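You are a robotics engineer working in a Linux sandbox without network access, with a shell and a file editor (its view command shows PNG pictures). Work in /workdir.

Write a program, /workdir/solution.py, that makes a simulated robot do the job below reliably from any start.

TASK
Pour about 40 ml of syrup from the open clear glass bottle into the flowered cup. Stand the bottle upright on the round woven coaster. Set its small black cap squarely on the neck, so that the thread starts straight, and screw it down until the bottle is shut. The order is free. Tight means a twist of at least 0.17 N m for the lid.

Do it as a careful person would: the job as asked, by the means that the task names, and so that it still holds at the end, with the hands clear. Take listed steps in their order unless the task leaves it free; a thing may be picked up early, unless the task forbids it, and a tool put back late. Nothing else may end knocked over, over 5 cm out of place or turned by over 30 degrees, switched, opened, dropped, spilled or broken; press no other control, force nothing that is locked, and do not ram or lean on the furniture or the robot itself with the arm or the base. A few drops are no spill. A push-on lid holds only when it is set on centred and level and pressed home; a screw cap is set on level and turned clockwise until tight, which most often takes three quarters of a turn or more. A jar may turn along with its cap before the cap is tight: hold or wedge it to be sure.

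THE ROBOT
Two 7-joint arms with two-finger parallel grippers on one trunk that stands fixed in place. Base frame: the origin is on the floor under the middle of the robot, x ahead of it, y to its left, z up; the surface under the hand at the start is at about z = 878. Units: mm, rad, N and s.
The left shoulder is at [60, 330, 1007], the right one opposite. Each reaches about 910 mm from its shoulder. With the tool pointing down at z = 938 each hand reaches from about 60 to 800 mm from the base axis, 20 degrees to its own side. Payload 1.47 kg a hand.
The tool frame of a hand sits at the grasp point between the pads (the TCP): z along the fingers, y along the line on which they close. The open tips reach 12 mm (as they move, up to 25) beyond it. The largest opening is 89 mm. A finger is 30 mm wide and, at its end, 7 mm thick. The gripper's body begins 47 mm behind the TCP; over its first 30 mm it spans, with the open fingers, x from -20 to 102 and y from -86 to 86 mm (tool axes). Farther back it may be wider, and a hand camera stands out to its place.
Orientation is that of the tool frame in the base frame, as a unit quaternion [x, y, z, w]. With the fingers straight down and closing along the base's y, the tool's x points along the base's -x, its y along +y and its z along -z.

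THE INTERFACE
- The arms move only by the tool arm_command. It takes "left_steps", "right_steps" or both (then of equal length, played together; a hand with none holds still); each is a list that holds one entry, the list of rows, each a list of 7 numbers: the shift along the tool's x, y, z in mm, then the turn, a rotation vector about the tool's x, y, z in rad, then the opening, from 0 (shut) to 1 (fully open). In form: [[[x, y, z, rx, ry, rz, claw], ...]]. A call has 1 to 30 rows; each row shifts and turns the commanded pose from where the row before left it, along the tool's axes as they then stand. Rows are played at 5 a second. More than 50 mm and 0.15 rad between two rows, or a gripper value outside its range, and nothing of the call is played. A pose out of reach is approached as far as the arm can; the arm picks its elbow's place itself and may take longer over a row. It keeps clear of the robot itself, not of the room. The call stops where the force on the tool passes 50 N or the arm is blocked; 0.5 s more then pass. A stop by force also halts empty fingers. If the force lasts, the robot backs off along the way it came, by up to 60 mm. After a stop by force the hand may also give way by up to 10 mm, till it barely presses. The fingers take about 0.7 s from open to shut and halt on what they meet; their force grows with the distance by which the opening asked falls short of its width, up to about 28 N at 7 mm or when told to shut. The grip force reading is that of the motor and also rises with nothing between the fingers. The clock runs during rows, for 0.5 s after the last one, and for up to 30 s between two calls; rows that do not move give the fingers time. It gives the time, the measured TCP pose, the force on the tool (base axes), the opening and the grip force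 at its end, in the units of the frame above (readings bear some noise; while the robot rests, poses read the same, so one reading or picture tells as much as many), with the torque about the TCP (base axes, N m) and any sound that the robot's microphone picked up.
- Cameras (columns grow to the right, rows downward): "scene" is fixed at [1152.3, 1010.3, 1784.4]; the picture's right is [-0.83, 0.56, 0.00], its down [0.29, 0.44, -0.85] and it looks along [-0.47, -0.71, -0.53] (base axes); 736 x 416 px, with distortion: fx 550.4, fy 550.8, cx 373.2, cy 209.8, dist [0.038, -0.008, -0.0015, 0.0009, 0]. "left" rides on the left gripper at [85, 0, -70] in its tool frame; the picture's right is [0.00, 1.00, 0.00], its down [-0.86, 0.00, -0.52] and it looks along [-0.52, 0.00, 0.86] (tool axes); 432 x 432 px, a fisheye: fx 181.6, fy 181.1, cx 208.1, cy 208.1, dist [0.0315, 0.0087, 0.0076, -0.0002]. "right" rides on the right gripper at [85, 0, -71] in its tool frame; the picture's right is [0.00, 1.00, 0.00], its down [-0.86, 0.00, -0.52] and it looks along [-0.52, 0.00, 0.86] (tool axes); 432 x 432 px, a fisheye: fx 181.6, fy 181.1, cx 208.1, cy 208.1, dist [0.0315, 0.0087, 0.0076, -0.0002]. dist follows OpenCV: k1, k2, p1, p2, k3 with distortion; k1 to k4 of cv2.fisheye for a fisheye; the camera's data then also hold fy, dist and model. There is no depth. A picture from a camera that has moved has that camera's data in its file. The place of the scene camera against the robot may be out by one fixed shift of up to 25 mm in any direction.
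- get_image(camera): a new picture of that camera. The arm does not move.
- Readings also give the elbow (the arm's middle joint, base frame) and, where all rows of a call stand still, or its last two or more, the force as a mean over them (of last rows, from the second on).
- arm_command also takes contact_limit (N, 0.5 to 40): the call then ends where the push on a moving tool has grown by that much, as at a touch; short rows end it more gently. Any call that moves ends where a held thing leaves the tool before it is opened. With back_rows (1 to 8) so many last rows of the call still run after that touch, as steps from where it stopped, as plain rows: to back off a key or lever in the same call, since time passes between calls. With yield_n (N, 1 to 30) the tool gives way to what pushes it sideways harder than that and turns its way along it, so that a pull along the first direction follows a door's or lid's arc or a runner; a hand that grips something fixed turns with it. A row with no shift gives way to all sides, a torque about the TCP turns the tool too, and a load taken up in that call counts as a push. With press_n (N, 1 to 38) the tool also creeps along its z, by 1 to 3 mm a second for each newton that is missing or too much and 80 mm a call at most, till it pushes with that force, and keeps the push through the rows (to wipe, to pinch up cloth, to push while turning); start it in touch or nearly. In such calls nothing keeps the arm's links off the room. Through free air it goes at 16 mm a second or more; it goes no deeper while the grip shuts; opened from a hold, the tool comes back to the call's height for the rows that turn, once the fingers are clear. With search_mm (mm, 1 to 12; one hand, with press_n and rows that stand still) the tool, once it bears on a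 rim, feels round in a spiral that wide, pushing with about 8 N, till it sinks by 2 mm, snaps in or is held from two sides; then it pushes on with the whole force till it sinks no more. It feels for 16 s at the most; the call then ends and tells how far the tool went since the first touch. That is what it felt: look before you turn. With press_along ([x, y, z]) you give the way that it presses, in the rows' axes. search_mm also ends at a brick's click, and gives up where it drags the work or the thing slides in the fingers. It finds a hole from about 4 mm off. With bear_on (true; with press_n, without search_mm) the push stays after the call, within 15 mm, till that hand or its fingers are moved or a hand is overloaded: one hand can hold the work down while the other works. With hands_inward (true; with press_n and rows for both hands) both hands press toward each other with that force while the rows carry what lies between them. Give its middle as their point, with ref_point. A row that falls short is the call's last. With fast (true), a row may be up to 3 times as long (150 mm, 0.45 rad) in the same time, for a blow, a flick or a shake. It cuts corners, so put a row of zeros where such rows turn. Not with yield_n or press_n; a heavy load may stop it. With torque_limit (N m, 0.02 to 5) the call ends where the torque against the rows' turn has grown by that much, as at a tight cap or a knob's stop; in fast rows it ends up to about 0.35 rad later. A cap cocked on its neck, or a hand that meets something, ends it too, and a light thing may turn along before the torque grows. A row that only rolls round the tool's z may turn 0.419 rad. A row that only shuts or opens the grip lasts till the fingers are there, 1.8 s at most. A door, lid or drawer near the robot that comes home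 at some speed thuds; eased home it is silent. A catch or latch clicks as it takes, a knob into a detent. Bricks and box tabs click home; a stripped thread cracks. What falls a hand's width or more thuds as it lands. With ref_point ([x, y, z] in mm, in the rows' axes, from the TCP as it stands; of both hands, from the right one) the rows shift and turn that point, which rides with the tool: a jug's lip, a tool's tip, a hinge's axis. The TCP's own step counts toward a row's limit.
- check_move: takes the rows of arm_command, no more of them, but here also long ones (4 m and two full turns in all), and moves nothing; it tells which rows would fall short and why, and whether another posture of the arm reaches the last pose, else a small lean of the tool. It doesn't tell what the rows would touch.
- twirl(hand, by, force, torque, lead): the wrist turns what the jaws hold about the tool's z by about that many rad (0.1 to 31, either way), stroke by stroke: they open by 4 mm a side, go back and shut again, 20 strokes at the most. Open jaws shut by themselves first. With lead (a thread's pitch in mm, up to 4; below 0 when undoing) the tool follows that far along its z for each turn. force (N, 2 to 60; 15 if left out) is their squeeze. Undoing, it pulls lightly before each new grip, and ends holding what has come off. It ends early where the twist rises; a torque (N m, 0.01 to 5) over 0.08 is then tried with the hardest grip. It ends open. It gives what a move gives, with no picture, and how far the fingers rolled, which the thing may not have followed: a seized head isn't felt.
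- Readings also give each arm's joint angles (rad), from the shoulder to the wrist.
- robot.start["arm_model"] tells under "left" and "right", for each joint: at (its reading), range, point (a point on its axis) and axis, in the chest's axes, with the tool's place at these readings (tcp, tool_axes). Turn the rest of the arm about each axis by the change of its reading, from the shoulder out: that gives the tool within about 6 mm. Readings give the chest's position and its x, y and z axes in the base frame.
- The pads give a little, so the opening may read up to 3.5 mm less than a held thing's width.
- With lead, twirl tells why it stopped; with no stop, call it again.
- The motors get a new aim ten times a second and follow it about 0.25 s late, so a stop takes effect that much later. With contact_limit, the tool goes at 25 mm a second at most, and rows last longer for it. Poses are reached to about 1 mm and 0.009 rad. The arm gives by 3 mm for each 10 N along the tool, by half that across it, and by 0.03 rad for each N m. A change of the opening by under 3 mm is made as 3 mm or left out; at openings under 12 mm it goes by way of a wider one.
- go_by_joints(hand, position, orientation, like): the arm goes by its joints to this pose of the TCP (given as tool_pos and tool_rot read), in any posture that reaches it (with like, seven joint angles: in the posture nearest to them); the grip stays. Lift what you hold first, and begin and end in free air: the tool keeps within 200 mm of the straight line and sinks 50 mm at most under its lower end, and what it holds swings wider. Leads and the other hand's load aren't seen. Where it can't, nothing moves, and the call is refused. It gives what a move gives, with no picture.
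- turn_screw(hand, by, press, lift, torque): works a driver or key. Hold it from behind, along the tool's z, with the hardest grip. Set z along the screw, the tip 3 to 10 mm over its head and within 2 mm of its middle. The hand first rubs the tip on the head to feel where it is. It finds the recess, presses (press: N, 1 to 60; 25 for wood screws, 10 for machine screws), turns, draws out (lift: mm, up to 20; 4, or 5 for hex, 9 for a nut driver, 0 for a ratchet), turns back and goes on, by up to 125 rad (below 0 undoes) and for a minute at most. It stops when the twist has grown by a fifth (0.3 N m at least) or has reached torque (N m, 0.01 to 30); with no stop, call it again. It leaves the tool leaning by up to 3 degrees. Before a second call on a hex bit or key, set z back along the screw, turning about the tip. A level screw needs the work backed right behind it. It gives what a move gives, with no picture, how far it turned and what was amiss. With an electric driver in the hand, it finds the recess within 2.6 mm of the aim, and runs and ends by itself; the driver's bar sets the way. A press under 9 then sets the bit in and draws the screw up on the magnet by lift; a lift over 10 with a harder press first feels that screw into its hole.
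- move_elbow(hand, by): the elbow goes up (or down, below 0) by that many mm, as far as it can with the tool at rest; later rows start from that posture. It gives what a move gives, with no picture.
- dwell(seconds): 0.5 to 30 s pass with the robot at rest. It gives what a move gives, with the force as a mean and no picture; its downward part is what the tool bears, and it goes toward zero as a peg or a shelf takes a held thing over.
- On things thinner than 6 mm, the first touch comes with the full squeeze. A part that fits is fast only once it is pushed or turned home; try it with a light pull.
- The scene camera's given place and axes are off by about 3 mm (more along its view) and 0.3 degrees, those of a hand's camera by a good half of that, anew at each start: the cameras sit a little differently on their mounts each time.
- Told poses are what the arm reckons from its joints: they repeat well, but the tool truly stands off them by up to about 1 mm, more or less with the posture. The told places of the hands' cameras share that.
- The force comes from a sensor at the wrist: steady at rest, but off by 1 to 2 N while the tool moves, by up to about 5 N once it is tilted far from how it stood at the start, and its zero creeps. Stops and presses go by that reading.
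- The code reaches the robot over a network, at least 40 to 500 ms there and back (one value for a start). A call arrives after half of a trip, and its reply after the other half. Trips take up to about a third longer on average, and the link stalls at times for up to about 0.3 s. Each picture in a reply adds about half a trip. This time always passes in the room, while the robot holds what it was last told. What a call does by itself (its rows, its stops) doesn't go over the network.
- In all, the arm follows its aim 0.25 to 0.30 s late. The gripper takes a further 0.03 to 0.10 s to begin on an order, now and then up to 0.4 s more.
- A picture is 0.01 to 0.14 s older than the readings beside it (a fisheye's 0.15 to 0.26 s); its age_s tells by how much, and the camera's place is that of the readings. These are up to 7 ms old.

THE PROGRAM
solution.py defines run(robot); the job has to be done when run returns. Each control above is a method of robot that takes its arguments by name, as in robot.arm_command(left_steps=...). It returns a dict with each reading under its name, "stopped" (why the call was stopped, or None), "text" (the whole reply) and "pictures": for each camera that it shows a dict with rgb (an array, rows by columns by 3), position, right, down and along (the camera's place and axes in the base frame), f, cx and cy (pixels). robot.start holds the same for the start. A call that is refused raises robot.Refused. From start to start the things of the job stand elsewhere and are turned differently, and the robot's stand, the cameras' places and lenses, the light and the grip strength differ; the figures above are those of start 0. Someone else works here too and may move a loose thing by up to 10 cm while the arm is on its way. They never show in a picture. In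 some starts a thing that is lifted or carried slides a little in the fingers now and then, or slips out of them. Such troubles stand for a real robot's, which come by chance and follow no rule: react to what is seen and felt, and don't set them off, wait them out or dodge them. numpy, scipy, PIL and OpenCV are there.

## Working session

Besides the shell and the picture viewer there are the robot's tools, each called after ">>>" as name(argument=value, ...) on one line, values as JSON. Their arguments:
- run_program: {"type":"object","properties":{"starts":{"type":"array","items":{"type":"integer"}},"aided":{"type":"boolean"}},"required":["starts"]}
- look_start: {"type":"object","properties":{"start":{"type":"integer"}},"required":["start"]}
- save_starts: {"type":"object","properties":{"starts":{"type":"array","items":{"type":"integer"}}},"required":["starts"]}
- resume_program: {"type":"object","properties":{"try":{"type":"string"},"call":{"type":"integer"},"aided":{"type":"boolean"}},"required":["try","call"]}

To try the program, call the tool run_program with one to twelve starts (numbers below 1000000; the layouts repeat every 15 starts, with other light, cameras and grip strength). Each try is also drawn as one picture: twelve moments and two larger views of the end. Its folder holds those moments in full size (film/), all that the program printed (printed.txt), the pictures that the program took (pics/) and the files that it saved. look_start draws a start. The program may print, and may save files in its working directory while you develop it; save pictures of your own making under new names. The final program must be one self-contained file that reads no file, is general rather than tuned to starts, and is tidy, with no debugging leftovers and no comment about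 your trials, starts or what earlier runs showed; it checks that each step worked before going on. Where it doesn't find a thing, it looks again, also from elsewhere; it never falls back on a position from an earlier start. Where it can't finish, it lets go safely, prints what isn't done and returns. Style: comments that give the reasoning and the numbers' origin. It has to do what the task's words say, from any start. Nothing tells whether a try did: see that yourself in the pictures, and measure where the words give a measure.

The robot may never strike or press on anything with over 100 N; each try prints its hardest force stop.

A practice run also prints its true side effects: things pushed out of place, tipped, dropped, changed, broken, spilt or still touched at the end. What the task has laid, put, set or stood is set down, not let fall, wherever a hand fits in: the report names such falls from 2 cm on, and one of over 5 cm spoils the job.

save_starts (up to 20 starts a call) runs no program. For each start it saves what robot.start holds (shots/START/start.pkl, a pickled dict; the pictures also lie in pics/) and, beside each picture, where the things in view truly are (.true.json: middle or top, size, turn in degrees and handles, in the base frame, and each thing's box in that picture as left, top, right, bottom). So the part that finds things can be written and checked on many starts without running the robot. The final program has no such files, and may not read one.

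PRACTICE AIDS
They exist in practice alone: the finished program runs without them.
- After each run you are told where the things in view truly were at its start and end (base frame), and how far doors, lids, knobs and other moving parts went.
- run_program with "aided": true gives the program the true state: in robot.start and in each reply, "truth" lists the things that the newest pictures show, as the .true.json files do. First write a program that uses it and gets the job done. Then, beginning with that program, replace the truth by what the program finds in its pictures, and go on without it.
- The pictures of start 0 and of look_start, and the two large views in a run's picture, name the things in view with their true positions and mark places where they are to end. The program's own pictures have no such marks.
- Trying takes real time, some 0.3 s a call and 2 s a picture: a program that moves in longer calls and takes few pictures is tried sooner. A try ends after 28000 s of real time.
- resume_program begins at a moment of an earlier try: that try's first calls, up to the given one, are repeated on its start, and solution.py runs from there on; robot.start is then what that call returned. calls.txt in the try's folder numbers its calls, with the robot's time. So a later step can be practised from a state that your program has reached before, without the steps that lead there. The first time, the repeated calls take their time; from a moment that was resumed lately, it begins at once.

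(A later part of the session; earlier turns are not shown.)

```bash
cd /workdir && wc -l src/*.py dev/*.py && cat dev/build.sh && cat src/00_head.py src/10_arm.py src/20_body.py
```

```text
   149 src/00_head.py
   158 src/10_arm.py
   220 src/20_body.py
    93 src/30_view.py
    43 src/40_find.py
   185 src/42_looks.py
    36 src/45_level.py
    87 src/50_ways.py
   516 src/60_job.py
     6 dev/aid1.py
   165 dev/base.py
    27 dev/d1.py
    12 dev/data.py
    31 dev/e1.py
    25 dev/e2.py
    39 dev/e3.py
    42 dev/e4.py
    21 dev/e5.py
    22 dev/e6.py
     6 dev/ed.py
    84 dev/fake.py
    23 dev/flow.py
    30 dev/geo.py
    73 dev/lib.py
    30 dev/logger.py
    18 dev/resume.py
    19 dev/sheet.py
    17 dev/slides.py
    12 dev/t1.py
    22 dev/t2.py
    19 dev/t3.py
    28 dev/t4.py
    14 dev/t5.py
    14 dev/t6.py
     9 dev/t7.py
     9 dev/t8.py
    10 dev/tr.py
    16 dev/v1.py
    12 dev/v2.py
    28 dev/v3.py
    10 dev/v4.py
    15 dev/v5.py
    12 dev/v6.py
    19 dev/x1.py
    17 dev/x2.py
     4 dev/x3.py
  2447 total
#!/bin/bash
# usage: build.sh [extra files]   -> solution.py
cd /workdir; cat src/*.py "$@" > solution.py; python3 -m py_compile solution.py
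"""Pour 40 ml of syrup into the cup, screw the cap on, stand the bottle on the coaster.

The left hand holds the bottle from the side with its camera underneath, where it
reads the syrup level through the glass. The right hand watches the cup and works
the cap from above. Every route is first rehearsed on a model of the arm, and every
thing is looked at again from close by just before it is used.

Units are mm, rad, N and s, in the robot's base frame, unless a name says otherwise.
"""
from collections import namedtuple
from itertools import product

import cv2
import numpy as np
from scipy import ndimage
from scipy.optimize import minimize
from scipy.spatial.distance import cdist
from scipy.spatial.transform import Rotation

rad = np.radians
UP = np.array([0.0, 0.0, 1.0])
HANDS = ("left", "right")
OTHER = {"left": "right", "right": "left"}
SIDE = {"left": 1.0, "right": -1.0}  # sign of y on a hand's own side

# ---- The things (sizes of the parts, heights from the foot) ----
TABLE = 880.0  # nominal top; whatever is set down or picked low is guided by touch
BOTTLE_A, BOTTLE_B, BOTTLE_H = 37.5, 26.0, 183.0  # half axes of the oval body, height
SYRUP_A, SYRUP_B, SYRUP_FLOOR = 36.3, 24.8, 3.0  # the same inside the glass, and its floor
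ML_PER_MM = np.pi * SYRUP_A * SYRUP_B / 1000
NECK_R = 13.0
RING_R, RING_H = 16.3, 160.0  # the black collar, the only part of the neck that shows well
CUP_R, CUP_FOOT_R, CUP_H, HANDLE_REACH = 35.0, 28.0, 68.0, 76.0
CAP_R, CAP_H = 18.0, 22.0
COASTER_R, COASTER_H = 46.0, 6.0
TRAY_R, TRAY_SETBACK = 150.0, 800.0  # the condiment tray, mid-table and this far from the near edge
OVERLAP = 16.0  # of cap and neck when the cap rests on the thread
PITCH = 3.0  # of that thread

# ---- The job ----
AMOUNT = 40.0  # ml
TIGHT = 0.24  # N m: the 0.17 asked for, and a margin for the wrist sensor's error
DRY_TILT = 75.0  # degrees: nothing runs out yet
# On its broad side the bottle holds back what lies behind its shoulder. With so many
# ml in it, the syrup starts to run at these tilts; a little past them, at 15 ml/s.
BRINK = (30, 55, 70, 85, 100, 130, 200), (102.7, 98.8, 96.9, 95.4, 94.2, 92.3, 88.0)
PAST_BRINK, ML_PER_ROW = 4.0, 3.0
HOVER = 30.0  # of the cap over the bottle's mouth on its way there

# ---- The hand ----
FULL_OPENING = 89.0
LENS = np.array([85.0, 0.0, -70.0])  # the hand camera in the tool frame
LENS_TILT = rad(31)  # between its view and the fingers
TIP = 23.0  # how far the tips reach beyond the TCP when about 36 mm apart

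# ---- How the bottle is held ----
# At 75 mm the pads are on the straight part of the body (it tapers from 100 mm on)
# and near its centre of mass. Pitched by 30 degrees and 6 mm short of the axis, the
# camera clears the table by 20 mm and the gripper's body the shoulder by 8 mm.
GRIP_H, GRIP_SHORT, GRIP_PITCH = 75.0, 6.0, rad(30)
BROADSIDE = 58.0  # a wider grip is 30 degrees or more askew on the oval
BACK_OFF = 100.0  # along the fingers: their tips are then 40 mm clear of the bottle
CARRY_H = 25.0  # low, so that a slip does little harm, yet with room to sag in the grip
MAX_SAG = 12.0  # the lip then still has 20 mm to the cup's wall
POUR_OFFSET = 150.0  # from the cup to the upright bottle: the fingers' linkage clears the handle
TIP_GAP = 3.5  # between the finger tips and the table when they shut on the cap
SAFE_Z = 1220.0  # joint moves sink 50 mm and the camera hangs 105 mm: still over the bottle


class Setback(Exception):
    """A step did not work out; the caller looks again and retries."""


class GiveUp(Exception):
    """The job cannot be finished."""


# ======================================================================= geometry

def heading(azimuth):
    return np.array([np.cos(azimuth), np.sin(azimuth), 0.0])


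def azimuth_of(v):
    return float(np.arctan2(v[1], v[0]))


def wrap(angle, period=2 * np.pi):
    return (angle + period / 2) % period - period / 2


def at(place, z):
    """The point at height z over a place."""
    return np.array([place[0], place[1], z], float)


def apart(a, b):
    """Distance in plan."""
    return float(np.hypot(a[0] - b[0], a[1] - b[1]))


def turn(vector):
    return Rotation.from_rotvec(vector).as_matrix()


def turn_between(R0, R1):
    """Rotation vector from R0 to R1, in the axes of R0."""
    return Rotation.from_matrix(R0.T @ R1).as_rotvec()


def tool_axes(azimuth, pitch):
    """Fingers along `azimuth`, `pitch` below level, closing level, camera underneath."""
    z = heading(azimuth) * np.cos(pitch) - UP * np.sin(pitch)
    y = heading(azimuth + np.pi / 2)
    return np.column_stack([np.cross(y, z), y, z])


def view_pose(target, azimuth, elevation, distance):
    """Tool pose that shows `target` from `elevation`, clear of the fingers.

    They cover the picture from 10 degrees off its middle, so the target is put 8
    degrees to the other side."""
    lens = target - distance * tool_axes(azimuth, elevation)[:, 2]
    R = tool_axes(azimuth, elevation + LENS_TILT - rad(8))
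    return lens - R @ LENS, R


def side_grip(foot, azimuth):
    """Tool pose that holds an upright bottle whose foot is at `foot`."""
    return foot + GRIP_H * UP - GRIP_SHORT * heading(azimuth), tool_axes(azimuth, GRIP_PITCH)


# The held bottle in the tool frame: its foot, and its axes (x ahead, z up its axis).
HELD_AXES = tool_axes(0.0, GRIP_PITCH).T
HELD_FOOT = HELD_AXES @ np.array([GRIP_SHORT, 0.0, -GRIP_H])


def in_steps(start, poses, step, angle):
    """The poses, with enough in between that none is more than a step from the last."""
    (p0, R0), out = start, []
    for p1, R1, *rest in poses:
        w = turn_between(R0, R1)
        n = max(1, int(np.ceil(max(np.linalg.norm(p1 - p0) / step, np.linalg.norm(w) / angle))))
        shares = np.arange(1, n + 1) / n
        for share, R in zip(shares, R0 @ turn(shares[:, None] * w)):
            out.append((p0 + (p1 - p0) * share, R, *rest))
        p0, R0 = p1, R1
    return out


# ===================================================================== arm model

# Balls (x, y, z, radius) in the tool frame that cover the hand, after the gripper's data.
FINGER_BALLS = [(0, s * 47, 2, 16) for s in (-1, 1)]
HAND_BALLS = np.array(
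    FINGER_BALLS
    + [(0, s * 52, -30, 17) for s in (-1, 1)] + [(0, s * 72, -55, 14) for s in (-1, 1)]  # linkage
    + [(3, s * 28, -82, 34) for s in (-1, 1)] + [(3, 0, -125, 52), (-35, 0, -100, 27)]  # body
    + [(92, 0, -82, 21), (60, 0, -105, 14)]  # camera and stalk
    + [(0, 0, -175, 50), (0, 0, -240, 55)], float)  # wrist
LINK_RADII = np.array([65.0, 60.0, 65.0, 70.0, 75.0, 65.0])  # wrist joint to upper arm
BALL_RADII = np.concatenate([HAND_BALLS[:, 3], LINK_RADII])
BOTTLE_BALLS = np.array([(*(HELD_FOOT + HELD_AXES[:, 2] * h), r)
                         for h, r in ((18, 42), (60, 38), (100, 38), (135, 27), (168, 18))])

# Starting guesses that lead to each kind of posture: three places of the elbow,
# and the wrist bent either way to either side.
POSTURE_SEEDS = np.array([
    (j1, 0.2, j3, 1.7, s * j5, j6, s * j7)
    for j1, j3 in ((0.9, -0.6), (0.3, 0.0), (-0.3, 0.6)) for s in (-1, 1)
    for j5, j6, j7 in ((0.7, -0.6, 2.5), (1.9, -0.8, 1.2), (1.2, 0.6, 1.8), (2.4, 0.4, 0.6),
                       (0.1, 1.4, 2.2), (0.1, 1.4, 0.7))])


class Arm:
    """Kinematics of one arm, for many postures at once (arrays of n by 7 angles)."""

    def __init__(self, model, chest, chest_axes):
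        self.zero = np.array(model["at"])
        self.low, self.high = np.array(model["range"]).T
        self.points = np.array(model["point"]) @ chest_axes + chest
        axes = np.array(model["axis"]) @ chest_axes
        self.axes = axes / np.linalg.norm(axes, axis=1, keepdims=True)
        self.tcp = np.array(model["tcp"]) @ chest_axes + chest
        self.tool = Rotation.from_matrix((np.array(model["tool_axes"]) @ chest_axes).T).as_matrix()
        self.cross = np.array([np.cross(np.eye(3), a) for a in self.axes])
        self.shoulder = self.points[1]

    def forward(self, Q):
        """TCP, tool axes, and a point and the direction of each joint's axis."""
        change = (Q - self.zero)[..., None, None]
        turns = np.eye(3) + np.sin(change) * self.cross + (1 - np.cos(change)) * (self.cross @ self.cross)
        R, shift = np.tile(np.eye(3), (len(Q), 1, 1)), np.zeros((len(Q), 3))
        points, axes = np.zeros((2, len(Q), 7, 3))
        for j in range(7):
            points[:, j], axes[:, j] = R @ self.points[j] + shift, R @ self.axes[j]
            R = R @ turns[:, j]
            shift = points[:, j] - R @ self.points[j]
        return R @ self.tcp + shift, R @ self.tool, points, axes

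    def solve(self, p, R, Q, rounds, margin):
        """Move Q by least joint motion to the poses, as the robot does. Gives Q, reached."""
        low, high, scale = self.low + margin, self.high - margin, 300.0  # mm that weigh as 1 rad
        for done in range(rounds + 1):
            tcp, tool, points, axes = self.forward(Q)
            twist = Rotation.from_matrix(R @ tool.transpose(0, 2, 1)).as_rotvec()
            error = np.hstack([(p - tcp) / scale, twist])
            reached = np.linalg.norm(error, axis=1) < 4e-3
            if done == rounds or reached.all():
                return Q, reached
            J = np.concatenate([np.cross(axes, tcp[:, None] - points) / scale, axes], axis=2)
            for _ in range(2):  # the second pass leaves out joints that push against their end
                normal = J.transpose(0, 2, 1) @ J + 1e-3 * np.eye(6)
                step = (J @ np.linalg.solve(normal, error[..., None]))[..., 0]
                J = J * ~((Q <= low) & (step < 0) | (Q >= high) & (step > 0))[..., None]
            step /= np.maximum(1.0, 2 * np.abs(step).max(axis=1, keepdims=True))
            Q = np.clip(Q + step, low, high)

    def postures(self, p, R):
        """Distinct elbow-up postures that reach a pose."""
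        Q, good = self.solve(p, R, POSTURE_SEEDS, 40, 0.15)
        good &= (self.forward(Q)[2][:, 3, 2] > self.shoulder[2] + 100) & (np.abs(Q[:, [0, 2]]).max(axis=1) < 2)
        distinct = []
        for q in Q[good]:
            if all(np.abs(q - known).max() > 0.7 for known in distinct):
                distinct.append(q)
        return distinct

    def balls(self, Q):
        """Centres of the balls that cover hand and arm; also the TCP and tool axes."""
        tcp, tool, points, _ = self.forward(Q)
        elbow, wrist = points[:, 3], points[:, 5]
        links = [wrist + (elbow - wrist) * s for s in (0, 0.3, 0.55, 0.8, 1)] + [(elbow + self.shoulder) / 2]
        hand = tcp[:, None] + HAND_BALLS[:, :3] @ tool.transpose(0, 2, 1)
        return np.concatenate([hand, np.stack(links, axis=1)], axis=1), tcp, tool


# ====================================================================== planning

# A route is a list of (position, axes, mode) with a cost and whatever describes it.
# The mode tells how the bottle counts on the way to that pose.
FREE, CLOSE, LOADED = range(3)  # an obstacle; about to be gripped; riding in the hand
Route = namedtuple("Route", "poses cost about")
Plan = namedtuple("Plan", "cost hand route posture")  # posture None: start as the arm stands
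Post = namedtuple("Post", "place radius top")  # an upright cylinder to keep off
MAST = Post(np.array([60.0, 0.0]), 45, 3000)  # between the robot's shoulders
OUTLINES = {  # radius and height of the posts that stand for a thing
    "bottle": ((BOTTLE_A, 120), (25, BOTTLE_H + 10)),
    "cup": ((CUP_R + 6, CUP_H + 2), (HANDLE_REACH, CUP_H - 6)),  # the handle may point anywhere
    "cap": ((CAP_R + 4, CAP_H),),
    "tray": ((TRAY_R, 310),)}  # with its tall condiments


def gap_to_posts(centres, radii, posts):
    """Smallest gap between each set of balls and the posts."""
    gap = np.full(len(centres), np.inf)
    for post in posts:
        aside = np.linalg.norm(centres[..., :2] - post.place[:2], axis=-1) - post.radius
        above = centres[..., 2] - post.top
        gap = np.minimum(gap, (np.hypot(np.maximum(aside, 0), np.maximum(above, 0)) - radii).min(axis=1))
    return gap


class Room:
    """What one arm has to keep clear of."""

    def __init__(self, things, bottle, robot_posts, other_arm):
        self.things, self.bottle, self.robot_posts, self.other_arm = things, bottle, robot_posts, other_arm

    def gap(self, arm, Q, modes):
        centres, tcp, tool = arm.balls(Q)
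        # Tips and linkage go near the table only on purpose, so they are left out of that.
        over_table = (centres[..., 2] - BALL_RADII - TABLE)[:, 4:].min(axis=1)
        between = cdist(centres.reshape(-1, 3), self.other_arm[:, :3]) - self.other_arm[:, 3]
        gap = np.min([over_table + 10, gap_to_posts(centres, BALL_RADII, self.things),
                      gap_to_posts(centres[:, :-3], BALL_RADII[:-3], self.robot_posts),
                      (between.min(axis=1).reshape(len(Q), -1) - BALL_RADII).min(axis=1)], axis=0)
        gap = np.where(modes == FREE, np.minimum(gap, gap_to_posts(centres, BALL_RADII, self.bottle)), gap)
        load = tcp[:, None] + BOTTLE_BALLS[:, :3] @ tool.transpose(0, 2, 1)
        return np.where(modes == LOADED, np.minimum(gap, gap_to_posts(load, BOTTLE_BALLS[:, 3], self.things)), gap)


def rehearse(arm, room, tracks, Q):
    """Follow each track of poses from its posture; gives a cost, infinite where it fails.

    The robot's own solver differs a little from this one, so routes that come near a
    joint's end, full stretch or an obstacle, or that whip a joint round, cost more."""
    n = len(tracks)
    Q, lengths = np.array(Q), np.array([len(track) for track in tracks])
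    margin, gap, bend, whip = np.full(n, 0.5), np.full(n, 25.0), np.full(n, 30.0), np.zeros(n)
    alive = np.ones(n, bool)
    for t in range(lengths.max()):
        live = np.flatnonzero(alive & (lengths > t))
        if not len(live):
            break
        p, R, modes = (np.array(part) for part in zip(*(tracks[i][t] for i in live)))
        q, reached = arm.solve(p, R, Q[live], 6, 0.02)
        whip[live] = np.maximum(whip[live], np.abs(q - Q[live]).max(axis=1))
        Q[live] = q
        margin[live] = np.minimum(margin[live], np.minimum(q - arm.low, arm.high - q).min(axis=1))
        gap[live] = np.minimum(gap[live], room.gap(arm, q, modes))
        stretch = np.linalg.norm(arm.forward(q)[2][:, 5] - arm.shoulder, axis=1)
        bend[live] = np.minimum(bend[live], 648.0 - stretch)  # upper arm and forearm in line
        alive[live] = reached & (gap[live] > 2) & (bend[live] > 3) & (whip[live] < 1.0)
    cost = 3 * (1 - margin / 0.5) ** 2 + 3 * (1 - gap / 25) ** 2 + 2 * (1 - bend / 30) ** 2 + 2 * whip
    return np.where(alive, cost, np.inf)



# ======================================================================== motion

# The height of the point to look at, and the best distance and elevation (degrees). From
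# steeply above, the syrup's bottom edge fades and the cup's flowers do not show.
VANTAGES = {"bottle": (30, 330, 38), "cup": (CUP_H, 320, 50), "cap": (10, 260, 62), "coaster": (0, 320, 62)}


class Body:
    """The robot with its latest readings, and moves that are planned and checked."""

    def __init__(self, robot):
        self.robot, self.now = robot, robot.start
        chest, axes = np.array(self.now["chest position"]), np.array(self.now["chest axes"])
        self.arms = {h: Arm(robot.start["arm_model"][h], chest, axes) for h in HANDS}
        self.claw = {h: 1.0 for h in HANDS}
        self.places = {}  # name -> where the thing was last seen standing
        self.carrier = None  # the hand that has lifted the bottle

    # ---- readings

    def call(self, control, **arguments):
        reply = getattr(self.robot, control)(**arguments)
        if "left_tool_pos" in reply:
            self.now = reply
        return reply

    def pose(self, hand):
        return np.array(self.now[hand + "_tool_pos"]), Rotation.from_quat(self.now[hand + "_tool_rot"]).as_matrix()

    def azimuth(self, hand):
        """Where the fingers point in plan (for a hand that closes level)."""
        return azimuth_of(self.pose(hand)[1][:, 1]) - np.pi / 2

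    def joints(self, hand):
        return np.array(self.now[hand + "_joint angles"])

    def width(self, hand):
        return self.now[hand + "_grip_width"]

    def picture(self, hand, whole=False):
        """A new picture. It is up to 0.26 s old and the arm lags, so let the arm settle."""
        self.call("dwell", seconds=0.5)
        picture = self.call("get_image", camera=hand)["pictures"][hand]
        return View(picture, self.pose(hand), None if whole else self.width(hand), self.balls(OTHER[hand]))

    # ---- planning

    def balls(self, hand, ahead=()):
        """Balls (x, y, z, radius) that cover an arm and its load, now and along the poses ahead."""
        arm, Q = self.arms[hand], [self.joints(hand)[None]]
        for p, R, *_ in in_steps(self.pose(hand), ahead, 50.0, 0.3):
            Q.append(arm.solve(p, R, Q[-1], 8, 0.02)[0])
        centres, tcp, tool = arm.balls(np.vstack(Q))
        balls = np.dstack([centres, np.tile(BALL_RADII, (len(Q), 1))])
        if self.carrier == hand or ahead:
            load = tcp[:, None] + BOTTLE_BALLS[:, :3] @ tool.transpose(0, 2, 1)
            balls = np.hstack([balls, np.dstack([load, np.tile(BOTTLE_BALLS[:, 3], (len(Q), 1))])])
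        return balls.reshape(-1, 4)

    def posts(self, *names):
        return [Post(self.places[name], radius, self.places[name][2] + height)
                for name in names if name in self.places for radius, height in OUTLINES[name]]

    def plans(self, hand, routes, any_posture, ignore=(), others_way=()):
        """The workable ways to follow one of the routes, cheapest first.

        With `any_posture` a route begins with a joint move to its first pose, which
        must be high up; otherwise it begins where the tool is. The things named in
        `ignore` are no obstacles; the other hand needs room for the poses `others_way`."""
        arm, q_now = self.arms[hand], self.joints(hand)
        options, tracks, known = [], [], {}
        for route in routes:
            if any_posture:
                first = route.poses[0]
                key = tuple(np.round(np.append(first[0], first[1]), 3))
                if key not in known:
                    known[key] = arm.postures(*first[:2])
                postures = known[key]
            else:
                first, postures = self.pose(hand), [None]
            if postures:
                options += [(route, q) for q in postures]
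                tracks += [in_steps(first[:2], route.poses, 35.0, 0.16)] * len(postures)
        if not options:
            return []
        robot_posts = [Post(a.shoulder, 65, a.shoulder[2] + 60) for a in self.arms.values()] + [MAST]
        room = Room(self.posts(*({"cup", "cap", "tray"} - set(ignore))), self.posts(*({"bottle"} - set(ignore))),
                    robot_posts, self.balls(OTHER[hand], others_way))
        starts = np.array([q_now if q is None else q for _, q in options])
        costs = rehearse(arm, room, tracks, starts) + 0.1 * np.abs(starts - q_now).max(axis=1)
        plans = [Plan(cost + route.cost, hand, route, q) for cost, (route, q) in zip(costs, options) if cost < np.inf]
        return sorted(plans, key=lambda plan: plan.cost)

    def shortlist(self, hand, routes, count, ignore=()):
        """What the cheapest routes that work in some posture are about, each once."""
        chosen = {}
        for plan in self.plans(hand, routes, True, ignore):
            chosen.setdefault(id(plan.route.about), plan.route.about)
        return list(chosen.values())[:count]

    def in_reach(self, hand, poses):
        """Ask the robot whether it can follow the poses from where it is."""
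        rows = self.rows(hand, poses, 1000.0, 1.6)[:30]
        return "fall short" not in self.call("check_move", **{hand + "_steps": [rows]})["text"]

    def begin(self, plans):
        """Take up the cheapest plan that the robot also finds in reach; gives its route."""
        for plan in sorted(plans, key=lambda plan: plan.cost)[:8]:
            if plan.posture is not None and not self.swing(plan.hand, *plan.route.poses[0][:2], plan.posture):
                continue
            if self.in_reach(plan.hand, plan.route.poses):
                return plan.route
            if plan.posture is not None:  # the arm has moved, so plans from where it stood are void
                return self.begin([p for p in plans if p.posture is not None and p.cost > plan.cost])
        raise Setback("no clear way for the arm")

    # ---- moves

    def rows(self, hand, poses, step, angle):
        p0, R0 = self.pose(hand)
        rows = []
        for p, R, *_ in in_steps((p0, R0), poses, step, angle):
            rows.append([*map(float, R0.T @ (p - p0)), *map(float, turn_between(R0, R)), self.claw[hand]])
            p0, R0 = p, R
        return rows

    def still(self, hand, n):
        return [[0.0] * 6 + [self.claw[hand]]] * n

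    def play(self, hand, rows, **options):
        """Play rows, 30 a call. Gives why they were stopped, or None."""
        for first in range(0, len(rows), 30):
            stopped = self.call("arm_command", **{hand + "_steps": [rows[first:first + 30]]}, **options)["stopped"]
            if stopped:
                return stopped
        return None

    def move(self, hand, poses, step=40.0, angle=0.13, within=3.0):
        """Follow the poses, at `step` and `angle` a row, and check the arrival.

        Rows start from the arm's aim, which after a touch lies a few mm off where it
        stands; a miss of more than `within` is therefore made up for once."""
        for way, allowed in ((poses, within), (poses[-1:], 6.0)):
            stopped = self.play(hand, self.rows(hand, way, step, angle))
            p, R = self.pose(hand)
            miss = max(np.linalg.norm(p - poses[-1][0]), 100 * np.linalg.norm(turn_between(R, poses[-1][1])))
            if stopped or miss > 15:
                break
            if miss < allowed:
                return
        raise Setback(f"the {hand} hand did not arrive ({stopped or 'out of reach'})")

    def shift(self, hand, by, step=20.0):
        p, R = self.pose(hand)
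        self.move(hand, [(p + by, R)], step)

    def lower(self, hand, depth, force, step=2.0):
        """Creep down until something pushes back. Tells whether it did."""
        p, R = self.pose(hand)
        return bool(self.play(hand, self.rows(hand, [(p - depth * UP, R)], step, 0.05), contact_limit=force))

    def grip(self, hand, opening):
        """Open or shut the fingers to `opening` mm; gives the width they stop at."""
        self.claw[hand] = float(np.clip(opening / FULL_OPENING, 0, 1))
        self.play(hand, self.still(hand, 1))
        return self.width(hand)

    def rise(self, hand):
        """Lift an empty hand to where joint moves are safe, drawing in if it is stretched."""
        p, R = self.pose(hand)
        if p[2] > SAFE_Z - 30:
            return
        inward = -heading(azimuth_of(p - self.arms[hand].shoulder))
        routes = [Route([(at(p + inward * d, SAFE_Z), R, FREE)], abs(d) / 100, None) for d in (0, 60, 120, 200, -60)]
        plans = self.plans(hand, routes, False)
        self.play(hand, self.rows(hand, (plans[0].route if plans else routes[1]).poses, 40.0, 0.13))

    def swing(self, hand, p, R, posture):
        """Joint move of an empty hand to a high pose. Tells whether it got there."""
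        self.rise(hand)
        try:
            self.call("go_by_joints", hand=hand, position=p.tolist(),
                      orientation=Rotation.from_matrix(R).as_quat().tolist(), like=posture.tolist())
        except self.robot.Refused:
            return False
        return np.linalg.norm(self.pose(hand)[0] - p) < 10

    def go_to_one_of(self, hand, options, others_way=()):
        """Bring an empty hand to the best of the options (position, axes, cost)."""
        direct = [Route([(p, R, FREE)], cost, None) for p, R, cost in options]
        from_above = [Route([(at(p, max(p[2], SAFE_Z)), R, FREE), (p, R, FREE)], cost + 0.7, None)
                      for p, R, cost in options]
        route = self.begin(self.plans(hand, direct, False, others_way=others_way)
                           + self.plans(hand, from_above, True, others_way=others_way))
        self.move(hand, route.poses[-1:])

    def take_vantage(self, hand, name, aside=0.0, others_way=()):
        """Point the camera at a thing, as nearly from its best side as the sight is clear."""
        height, distance, best_elevation = VANTAGES[name]
        target = self.places[name] + height * UP
        azimuth = azimuth_of(target - self.arms[hand].shoulder) - SIDE[hand] * rad(aside)
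        balls = self.balls(OTHER[hand], others_way)
        posts = [post for post in self.posts("bottle", "cup") if apart(post.place, target) > 20]
        options = []
        for elevation, more, farther in product((62, 50, 38, 27), (0, 25, -25, 50, -50, 80, -80), (1, 1.3, 1.7)):
            p, R = view_pose(target, azimuth + rad(more), rad(elevation), distance * farther)
            sight = np.linspace(p + R @ LENS, target, 12)
            gap = min((cdist(sight[:-1], balls[:, :3]) - balls[:, 3]).min(), gap_to_posts(sight[None], 0, posts)[0])
            cost = abs(best_elevation - elevation) / 15 + abs(more) / 40 + 4 * (farther - 1) + np.clip(25 - gap, 0, 40) / 6
            options.append((p, R, cost))
        self.go_to_one_of(hand, options, others_way)

    def park(self, hand):
        """Put an empty hand out of the other's way, high on its own side."""
        side, p = SIDE[hand], self.pose(hand)[0]
        if side * p[1] < 380 or p[0] > 420 or p[2] < SAFE_Z - 30:
            spot = np.array([380.0, side * 400, SAFE_Z + 30])
            self.go_to_one_of(hand, [(spot, tool_axes(-side * rad(a), rad(75)), 0.0) for a in (20, 50, 80)])
```

```bash
cd /workdir && cat src/30_view.py src/40_find.py src/42_looks.py
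```

```text
# ====================================================================== pictures

class View:
    """A picture of a hand's fisheye camera, with what the robot itself hides left out."""

    def __init__(self, picture, tool_pose, opening=None, balls=()):
        self.lens = np.array(picture["position"], float)
        self.axes = np.array([picture["right"], picture["down"], picture["along"]], np.float32)
        self.focal = np.array([picture["f"], picture["fy"]])
        self.middle = np.array([picture["cx"], picture["cy"]])
        self.dist = np.array(picture["dist"], np.float32)
        self.tool_pose = tool_pose
        self.raw = self.rgb = picture["rgb"].astype(np.float32)
        if opening is not None:
            self.rgb = np.where(self.hidden(opening, balls)[..., None], np.float32(np.nan), self.raw)

    def image_radius(self, angle):
        """The fisheye's law: distance from the middle, in focal lengths."""
        return angle * (1 + angle ** 2 * np.polyval(self.dist[::-1], angle ** 2))

    def hidden(self, opening, balls):
        rows, columns = np.indices(self.raw.shape[:2])
        flat = (np.dstack([columns, rows]) - self.middle) / self.focal
        radius = np.linalg.norm(flat, axis=2) + 1e-9
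        angles = np.linspace(0, 1.5, 200)
        angle = np.interp(radius, self.image_radius(angles), angles)
        rays = np.dstack([flat * (np.sin(angle) / radius)[..., None], np.cos(angle)]) @ self.axes
        hidden = radius > 1.17  # the edge of the image circle
        # The own hand: follow each ray to the near and the far face of the fingers.
        own = rays @ self.tool_pose[1]
        tip = np.interp(opening, (50, FULL_OPENING), (TIP, 12)) + 2  # they draw back as they open
        for face in (16.0, 8.0, 0.0, -8.0, -16.0):
            reach = (LENS[0] - face) / np.maximum(-own[..., 0], 1e-3)
            aside, ahead = np.abs(own[..., 1] * reach) - opening / 2, LENS[2] + own[..., 2] * reach
            finger = (aside > -3) & (aside < 13 + 0.7 * np.maximum(-ahead, 0)) & (ahead < tip)
            hidden |= finger | (ahead < -33)
        for *centre, r in balls:
            to_ball = centre - self.lens
            hidden |= rays @ to_ball > np.sqrt(max(to_ball @ to_ball - r * r, 0))
        return hidden

    def sample(self, points, masked=True):
        """Colours at an array of points; NaN where they cannot be seen."""
        local = (points.reshape(-1, points.shape[-2], 3) - self.lens).astype(np.float32) @ self.axes.T
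        off = np.hypot(local[..., 0], local[..., 1]) + 1e-6
        scale = self.image_radius(np.minimum(np.arctan2(off, local[..., 2]), 1.5)) / off
        pixels = (self.middle + self.focal * local[..., :2] * scale[..., None]).astype(np.float32)
        colours = cv2.remap(self.rgb if masked else self.raw, pixels, None, cv2.INTER_LINEAR, borderValue=(np.nan,) * 3)
        return colours.reshape(points.shape)

    def tints(self, points):
        return tints(self.sample(points))

    def steepness(self, places):
        """The sine of the angle at which places on the table are seen."""
        return (self.lens - places)[..., 2] / np.linalg.norm(self.lens - places, axis=-1)

    def overlooks(self, places, balls=()):
        """Whether the sight of the places passes the balls, and at 12 degrees or more; flatter, distances are lost."""
        clear, ray = self.steepness(places) > 0.2, places + 10 * UP - self.lens
        for *centre, r in balls:
            share = (ray @ (centre - self.lens) / np.sum(ray ** 2, axis=-1)).clip(0, 1)
            clear &= np.linalg.norm(self.lens + share[..., None] * ray - centre, axis=-1) > r
        return clear

    def shows(self, place):
        """Whether most of a thing at that place would be in the picture, and not behind the robot."""
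        return np.isfinite(self.sample(place + 35 * (ROUND + UP))).mean() > 0.8

    def pixel_size(self, points):
        """The mm that a pixel covers at the points."""
        return np.linalg.norm(points - self.lens, axis=-1, keepdims=True) / self.focal[0]


def tints(rgb):
    """Logarithmic brightness, redness and blueness.

    Exposure and colour cast drop out of their differences. The 12 grey levels keep the
    grain of dark pixels small."""
    r, g, b = np.moveaxis(np.log(rgb + 12), -1, 0)
    return np.array([(r + g + b) / 3, r - g, b - g])


def grid(x_range, y_range, step, z):
    """Points of a level plane, indexed by x and y."""
    x, y = np.meshgrid(np.arange(*x_range, step), np.arange(*y_range, step), indexing="ij")
    return np.dstack([x, y, np.full(x.shape, float(z))])


def patch(centre, half, step, z):
    return grid((centre[0] - half, centre[0] + half), (centre[1] - half, centre[1] + half), step, z)


# ================================================================ finding things

class Table(namedtuple("Table", "near right left")):
    """The edges of the table top, which is square to the robot."""

    @property
    def tray(self):
        return np.array([self.near + TRAY_SETBACK, (self.right + self.left) / 2, TABLE])

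    def margin(self, points):
        """How far the points lie inside the edges and off the tray."""
        x, y = points[..., 0], points[..., 1]
        off_tray = np.hypot(x - self.tray[0], y - self.tray[1]) - TRAY_R
        return np.min([x - self.near, y - self.right, self.left - y, off_tray], axis=0)


def find_table(views):
    """The plain top ends at a rim of dark red wood; the floor and the chairs are red too."""
    points = grid((220, 900), (-640, 640), 4, TABLE)
    x, y = points[:, 0, 0], points[0, :, 1]
    plain, seen = np.zeros((2, *points.shape[:2]))
    for view in views:
        rgb = view.sample(points)
        middle = rgb[x > 420][:, np.abs(y) < 120].reshape(-1, 3)
        middle = middle[np.isfinite(middle[:, 0])]
        if len(middle) > 500:
            bright, red, _ = tints(rgb) - tints(np.median(middle, axis=0))[:, None, None]
            plain += (bright > -0.5) & (red < 0.13)
            seen += np.isfinite(bright)

    def stretch(share, values, inside):
        runs, _ = ndimage.label(share > 0.5)
        run = runs[np.searchsorted(values, inside)]
        return values[runs == run][[0, -1]] if run else None

    across = stretch(plain[x > 380].sum(axis=0) / (seen[x > 380].sum(axis=0) + 1), y, 0)
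    if across is None or across[1] - across[0] < 400:
        return None
    on = (y > across[0]) & (y < across[1])
    along = stretch(plain[:, on].sum(axis=1) / (seen[:, on].sum(axis=1) + 1), x, 480)
    return None if along is None else Table(along[0], *across)


# A thing is found by making guesses and grading how well the picture has the edges and
# colours that it would then show. A guess is (x, y, z, yaw, depth of syrup). Grades run
# from about 0 to 1, and `slack` is how many mm a guess may be off.

def graded(contrast, typical):
    """Mean grade of each row of probes. Up to a third of them may be hidden without loss."""
    grades = np.maximum(np.tanh(contrast / typical), -0.4)
    return np.nansum(grades, axis=-1) / np.maximum(np.isfinite(grades).sum(axis=-1), 0.67 * grades.shape[-1])


def spokes(angles):
    return np.stack([np.cos(angles), np.sin(angles), np.zeros_like(angles)], axis=-1)


ROUND = spokes(rad(np.arange(0, 360, 15)))


def turned(guesses, axes):
    """Axes (as rows) turned by the yaw of each guess."""
    return axes @ turn(-guesses[:, 3:4] * UP)


def outline(view, base, axes, flare=1.0):
    """The outline of cylinders with two half axes and a length (rows of `axes`), seen from above.

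    Its 30 pieces run round the foot (12), up (3), round the top (12) and down (3)."""
    lens = np.linalg.solve(np.swapaxes(axes, -1, -2), (view.lens - base)[..., None])
    toward, half = np.arctan2(lens[:, 1], lens[:, 0]), np.arccos(1 / np.hypot(lens[:, 0], lens[:, 1]).clip(1))
    fan, thirds = np.linspace(-1, 1, 13), np.array([[1.0], [2.0], [3.0]]) / 3
    foot, top = spokes(toward + half * fan), flare * spokes(toward + np.pi + (np.pi - half) * fan) + UP
    up, down = (a[:, -1:] + thirds * (b[:, :1] - a[:, -1:]) for a, b in ((foot, top), (top, foot)))
    return base[:, None] + np.hstack([foot, up, top[:, 1:], down]) @ axes


def sides(view, line, slack):
    """Points just left and just right of each piece of a line, as the camera sees it."""
    points = (line[:, 1:] + line[:, :-1]) / 2
    step = np.cross(np.diff(line, axis=1), points - view.lens)
    step *= (slack + 1.2 * view.pixel_size(points)) / (np.linalg.norm(step, axis=2, keepdims=True) + 1e-9)
    return points + step, points - step


def across(view, line, slack):
    """The tints inside an outline that runs anticlockwise, less those outside."""
    inside, outside = sides(view, line, slack)
    return view.tints(inside) - view.tints(outside)


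def grade_cap(view, guesses, slack):
    """Black against the table all round, and not red like syrup or wood."""
    bright, red, _ = across(view, outline(view, guesses[:, :3], np.diag([CAP_R, CAP_R, CAP_H])), slack)
    return graded(-bright - 2 * np.maximum(red, 0), 0.5)


def grade_coaster(view, guesses, slack):
    """A red ring of 35 mm radius on straw yellow."""
    straw, ring, table = (view.tints(guesses[:, None, :3] + COASTER_H * UP + r * ROUND) for r in (24, 35, 52))
    return (graded(ring[1] - straw[1], 0.25) + graded(ring[1] - table[1], 0.3) + graded(table[2] - straw[2], 0.12)) / 3


def cup_features(view, guesses, slack):
    places = guesses[:, None, :3]
    to_lens = view.lens - places
    around = spokes(np.arctan2(to_lens[..., 1], to_lens[..., 0]) + rad(np.arange(-75, 286, 12)))
    foot, flowers, band, line, top = (view.tints(places + h * UP + np.interp(h, (0, CUP_H), (CUP_FOOT_R, CUP_R))
                                                 * around[:, :13]) for h in (15, 36, 50, 59, 66))
    mouth = -across(view, places + CUP_H * UP + (CUP_R - 3) * around, slack)[0]
    wall = across(view, outline(view, guesses[:, :3], np.diag([CUP_FOOT_R, CUP_FOOT_R, CUP_H]), CUP_R / CUP_FOOT_R), slack)
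    return np.array([graded(mouth[:, :13], 0.3), graded(mouth[:, 13:], 0.15),
                     np.minimum(2.5 * graded(np.maximum(flowers[1] - np.maximum(foot[1], band[1]), 0), 0.15), 1),
                     graded(line[1] - np.maximum(band[1], top[1]), 0.04),
                     graded(wall[0], 0.2), graded(wall[2], 0.04)])


def grade_cup(view, guesses, slack):
    return np.array([0.25, 0.1, 0.15, 0.2, 0.15, 0.15]) @ cup_features(view, guesses, slack)


def grade_collar(view, guesses, slack):
    """A thin ring of one colour, unlike what lies on both sides of it."""
    middle = guesses[:, None, :3] + RING_H * UP
    gap = 1.8 + slack + 1.3 * view.pixel_size(middle)
    ring, within, without = (view.tints(middle + (RING_R + more) * ROUND) for more in (0, -gap, gap))
    on, *beside = (np.linalg.norm(part - np.median(ring, axis=2, keepdims=True), axis=0) for part in (ring, within, without))
    return graded(np.minimum(*beside) - on, 0.2)


# The label's border: 54 degrees each way round one broad face, from 23 to 112 mm high.
LABEL = np.array([(BOTTLE_A * np.sin(a), -BOTTLE_B * np.cos(a), h) for a, h in
                  [(a, 23) for a in rad(np.arange(-54, 54, 18))] + [(rad(54), h) for h in np.arange(23, 112, 14.9)]
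                  + [(a, 112) for a in rad(np.arange(54, -54, -18))] + [(rad(-54), h) for h in np.arange(112, 22, -14.8)]])


def bottle_features(view, guesses, slack):
    places = guesses[:, :3]
    axes = turned(guesses, np.diag([SYRUP_A, SYRUP_B, 0]))
    axes[:, 2, 2] = guesses[:, 4]
    bright, red, _ = across(view, outline(view, places + SYRUP_FLOOR * UP, axes), slack)
    syrup = np.minimum(-bright, 0.15 + 4 * red)
    border = places[:, None] + turned(guesses, LABEL)
    outward = turned(guesses, (LABEL[1:] + LABEL[:-1]) * [BOTTLE_A ** -2, BOTTLE_B ** -2, 0])
    label = across(view, border, slack) * np.sign(np.sum(outward * (view.lens - border[:, 1:]), axis=2))
    return np.array([graded(syrup[:, :12], 0.5), graded(syrup[:, 12:], 0.5),
                     graded(label[2] - label[1] + 0.3 * label[0], 0.25), grade_collar(view, guesses, slack)])


def grade_bottle(view, guesses, slack):
    return np.array([0.4, 0.25, 0.25, 0.1]) @ bottle_features(view, guesses, slack)


def climb(grade, guesses, steps):
    """Improve each guess in ever finer steps; gives the best one and its grade."""
    moves = np.array(list(product(*[(0, -step, step) if step else (0,) for step in steps])))
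    for scale in np.repeat([1, 1 / 2, 1 / 4, 1 / 8, 1 / 16], 3):
        tried = guesses[:, None] + scale * moves
        tried[..., 4] = tried[..., 4].clip(10, 55)
        grades = grade(tried.reshape(-1, 5), max(scale - 0.25, 0) * steps[0] / 2).reshape(len(guesses), -1)
        guesses = tried[np.arange(len(guesses)), grades.argmax(axis=1)]
    return guesses[grades.max(axis=1).argmax()], grades.max()


def guesses_at(places, yaws=(0.0,), depths=(30.0,)):
    places, rest = np.reshape(places, (-1, 3)), np.array(list(product(yaws, depths)))
    return np.hstack([np.repeat(places, len(rest), axis=0), np.tile(rest, (len(places), 1))])


# How to grade a thing, the yaws to try, the first steps of the climb, and the grade
# that clutter does not reach. Where the thing is expected, TRUST less will do.
Looks = namedtuple("Looks", "grade yaws steps enough")
LOOKS = {"cup": Looks(grade_cup, (0.0,), (4, 4, 0, 0, 0), 0.55),
         "bottle": Looks(grade_bottle, rad(np.arange(0, 360, 60)), (4, 4, 0, 0.3, 6), 0.45),
         "cap": Looks(grade_cap, (0.0,), (4, 4, 0, 0, 0), 0.65),
         "coaster": Looks(grade_coaster, (0.0,), (4, 4, 0, 0, 0), 0.5)}
TRUST = 0.15


def search(views, table, name, known, expected=None):
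    """The best guess for a thing, and by how much its grade is more than enough.

    It is sought all over the table, or round the `expected` guesses as far as somebody
    may have moved it. The dark of the cup or the syrup is not taken for anything else."""
    looks = LOOKS[name]
    blinds = [(*(known[thing] + height * UP), radius) for thing, height, radius in (("cup", 50, 38), ("bottle", 20, 32))
              if thing in known and list(LOOKS).index(thing) < list(LOOKS).index(name) < 3]

    def grade(guesses, slack):
        grades = [looks.grade(view, guesses, slack) * view.overlooks(guesses[:, :3], blinds) for view in views]
        trust = 0 if expected is None else TRUST * np.exp(-(cdist(guesses[:, :2], expected[:1, :2])[:, 0] / 25) ** 2)
        return np.max(grades, axis=0) * (table.margin(guesses) > 0) + trust

    if expected is None:
        places, expected_too = grid((table.near, table.tray[0]), (table.right, table.left), 7, TABLE), []
    else:
        places, expected_too = patch(expected[0], 126, 7, expected[0, 2]), [expected]
    guesses = guesses_at(places, looks.yaws)
    grades = np.concatenate([grade(part, 3.0) for part in np.array_split(guesses, 1 + len(guesses) // 4000)])
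    grades = grades.reshape(*places.shape[:2], -1)
    peaks = np.flatnonzero(grades == ndimage.maximum_filter(grades, (5, 5, 1)))
    best = guesses[peaks[np.argsort(-grades.flat[peaks])[:4 + len(looks.yaws)]]]
    guess, grade = climb(grade, np.vstack([best, *expected_too]), looks.steps)
    return guess, grade - looks.enough


def fit_bottle(views, place):
    """The guess that fits all the pictures together; its yaw is surer than from one."""
    return climb(lambda guesses, slack: sum(grade_bottle(view, guesses, slack) for view in views),
                 guesses_at(place, rad(np.arange(0, 360, 30)), (20, 35)), LOOKS["bottle"].steps)[0]


def locate_neck(view, place):
    """The place under the collar, within 7 mm of the expected one; that itself if no ring shows."""
    guesses = guesses_at(patch(place, 7, 0.25, place[2]))
    grades = grade_collar(view, guesses, 0)
    return guesses[grades.argmax(), :3] if grades.max() > 0.25 else place


def locate_held_cap(view, rim):
    """The middle of the rim of the cap in the hand, from the arcs that show between the fingers."""
    def grade(guesses, slack):
        dark = -across(view, outline(view, guesses[:, :3], np.diag([CAP_R, CAP_R, CAP_H])), slack)[0]
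        return graded(dark[:, 1:11], 1.0) + graded(dark[:, 17:25], 1.0) / 2

    return climb(grade, guesses_at(rim), (2, 2, 0, 0, 0))[0][:3]
```

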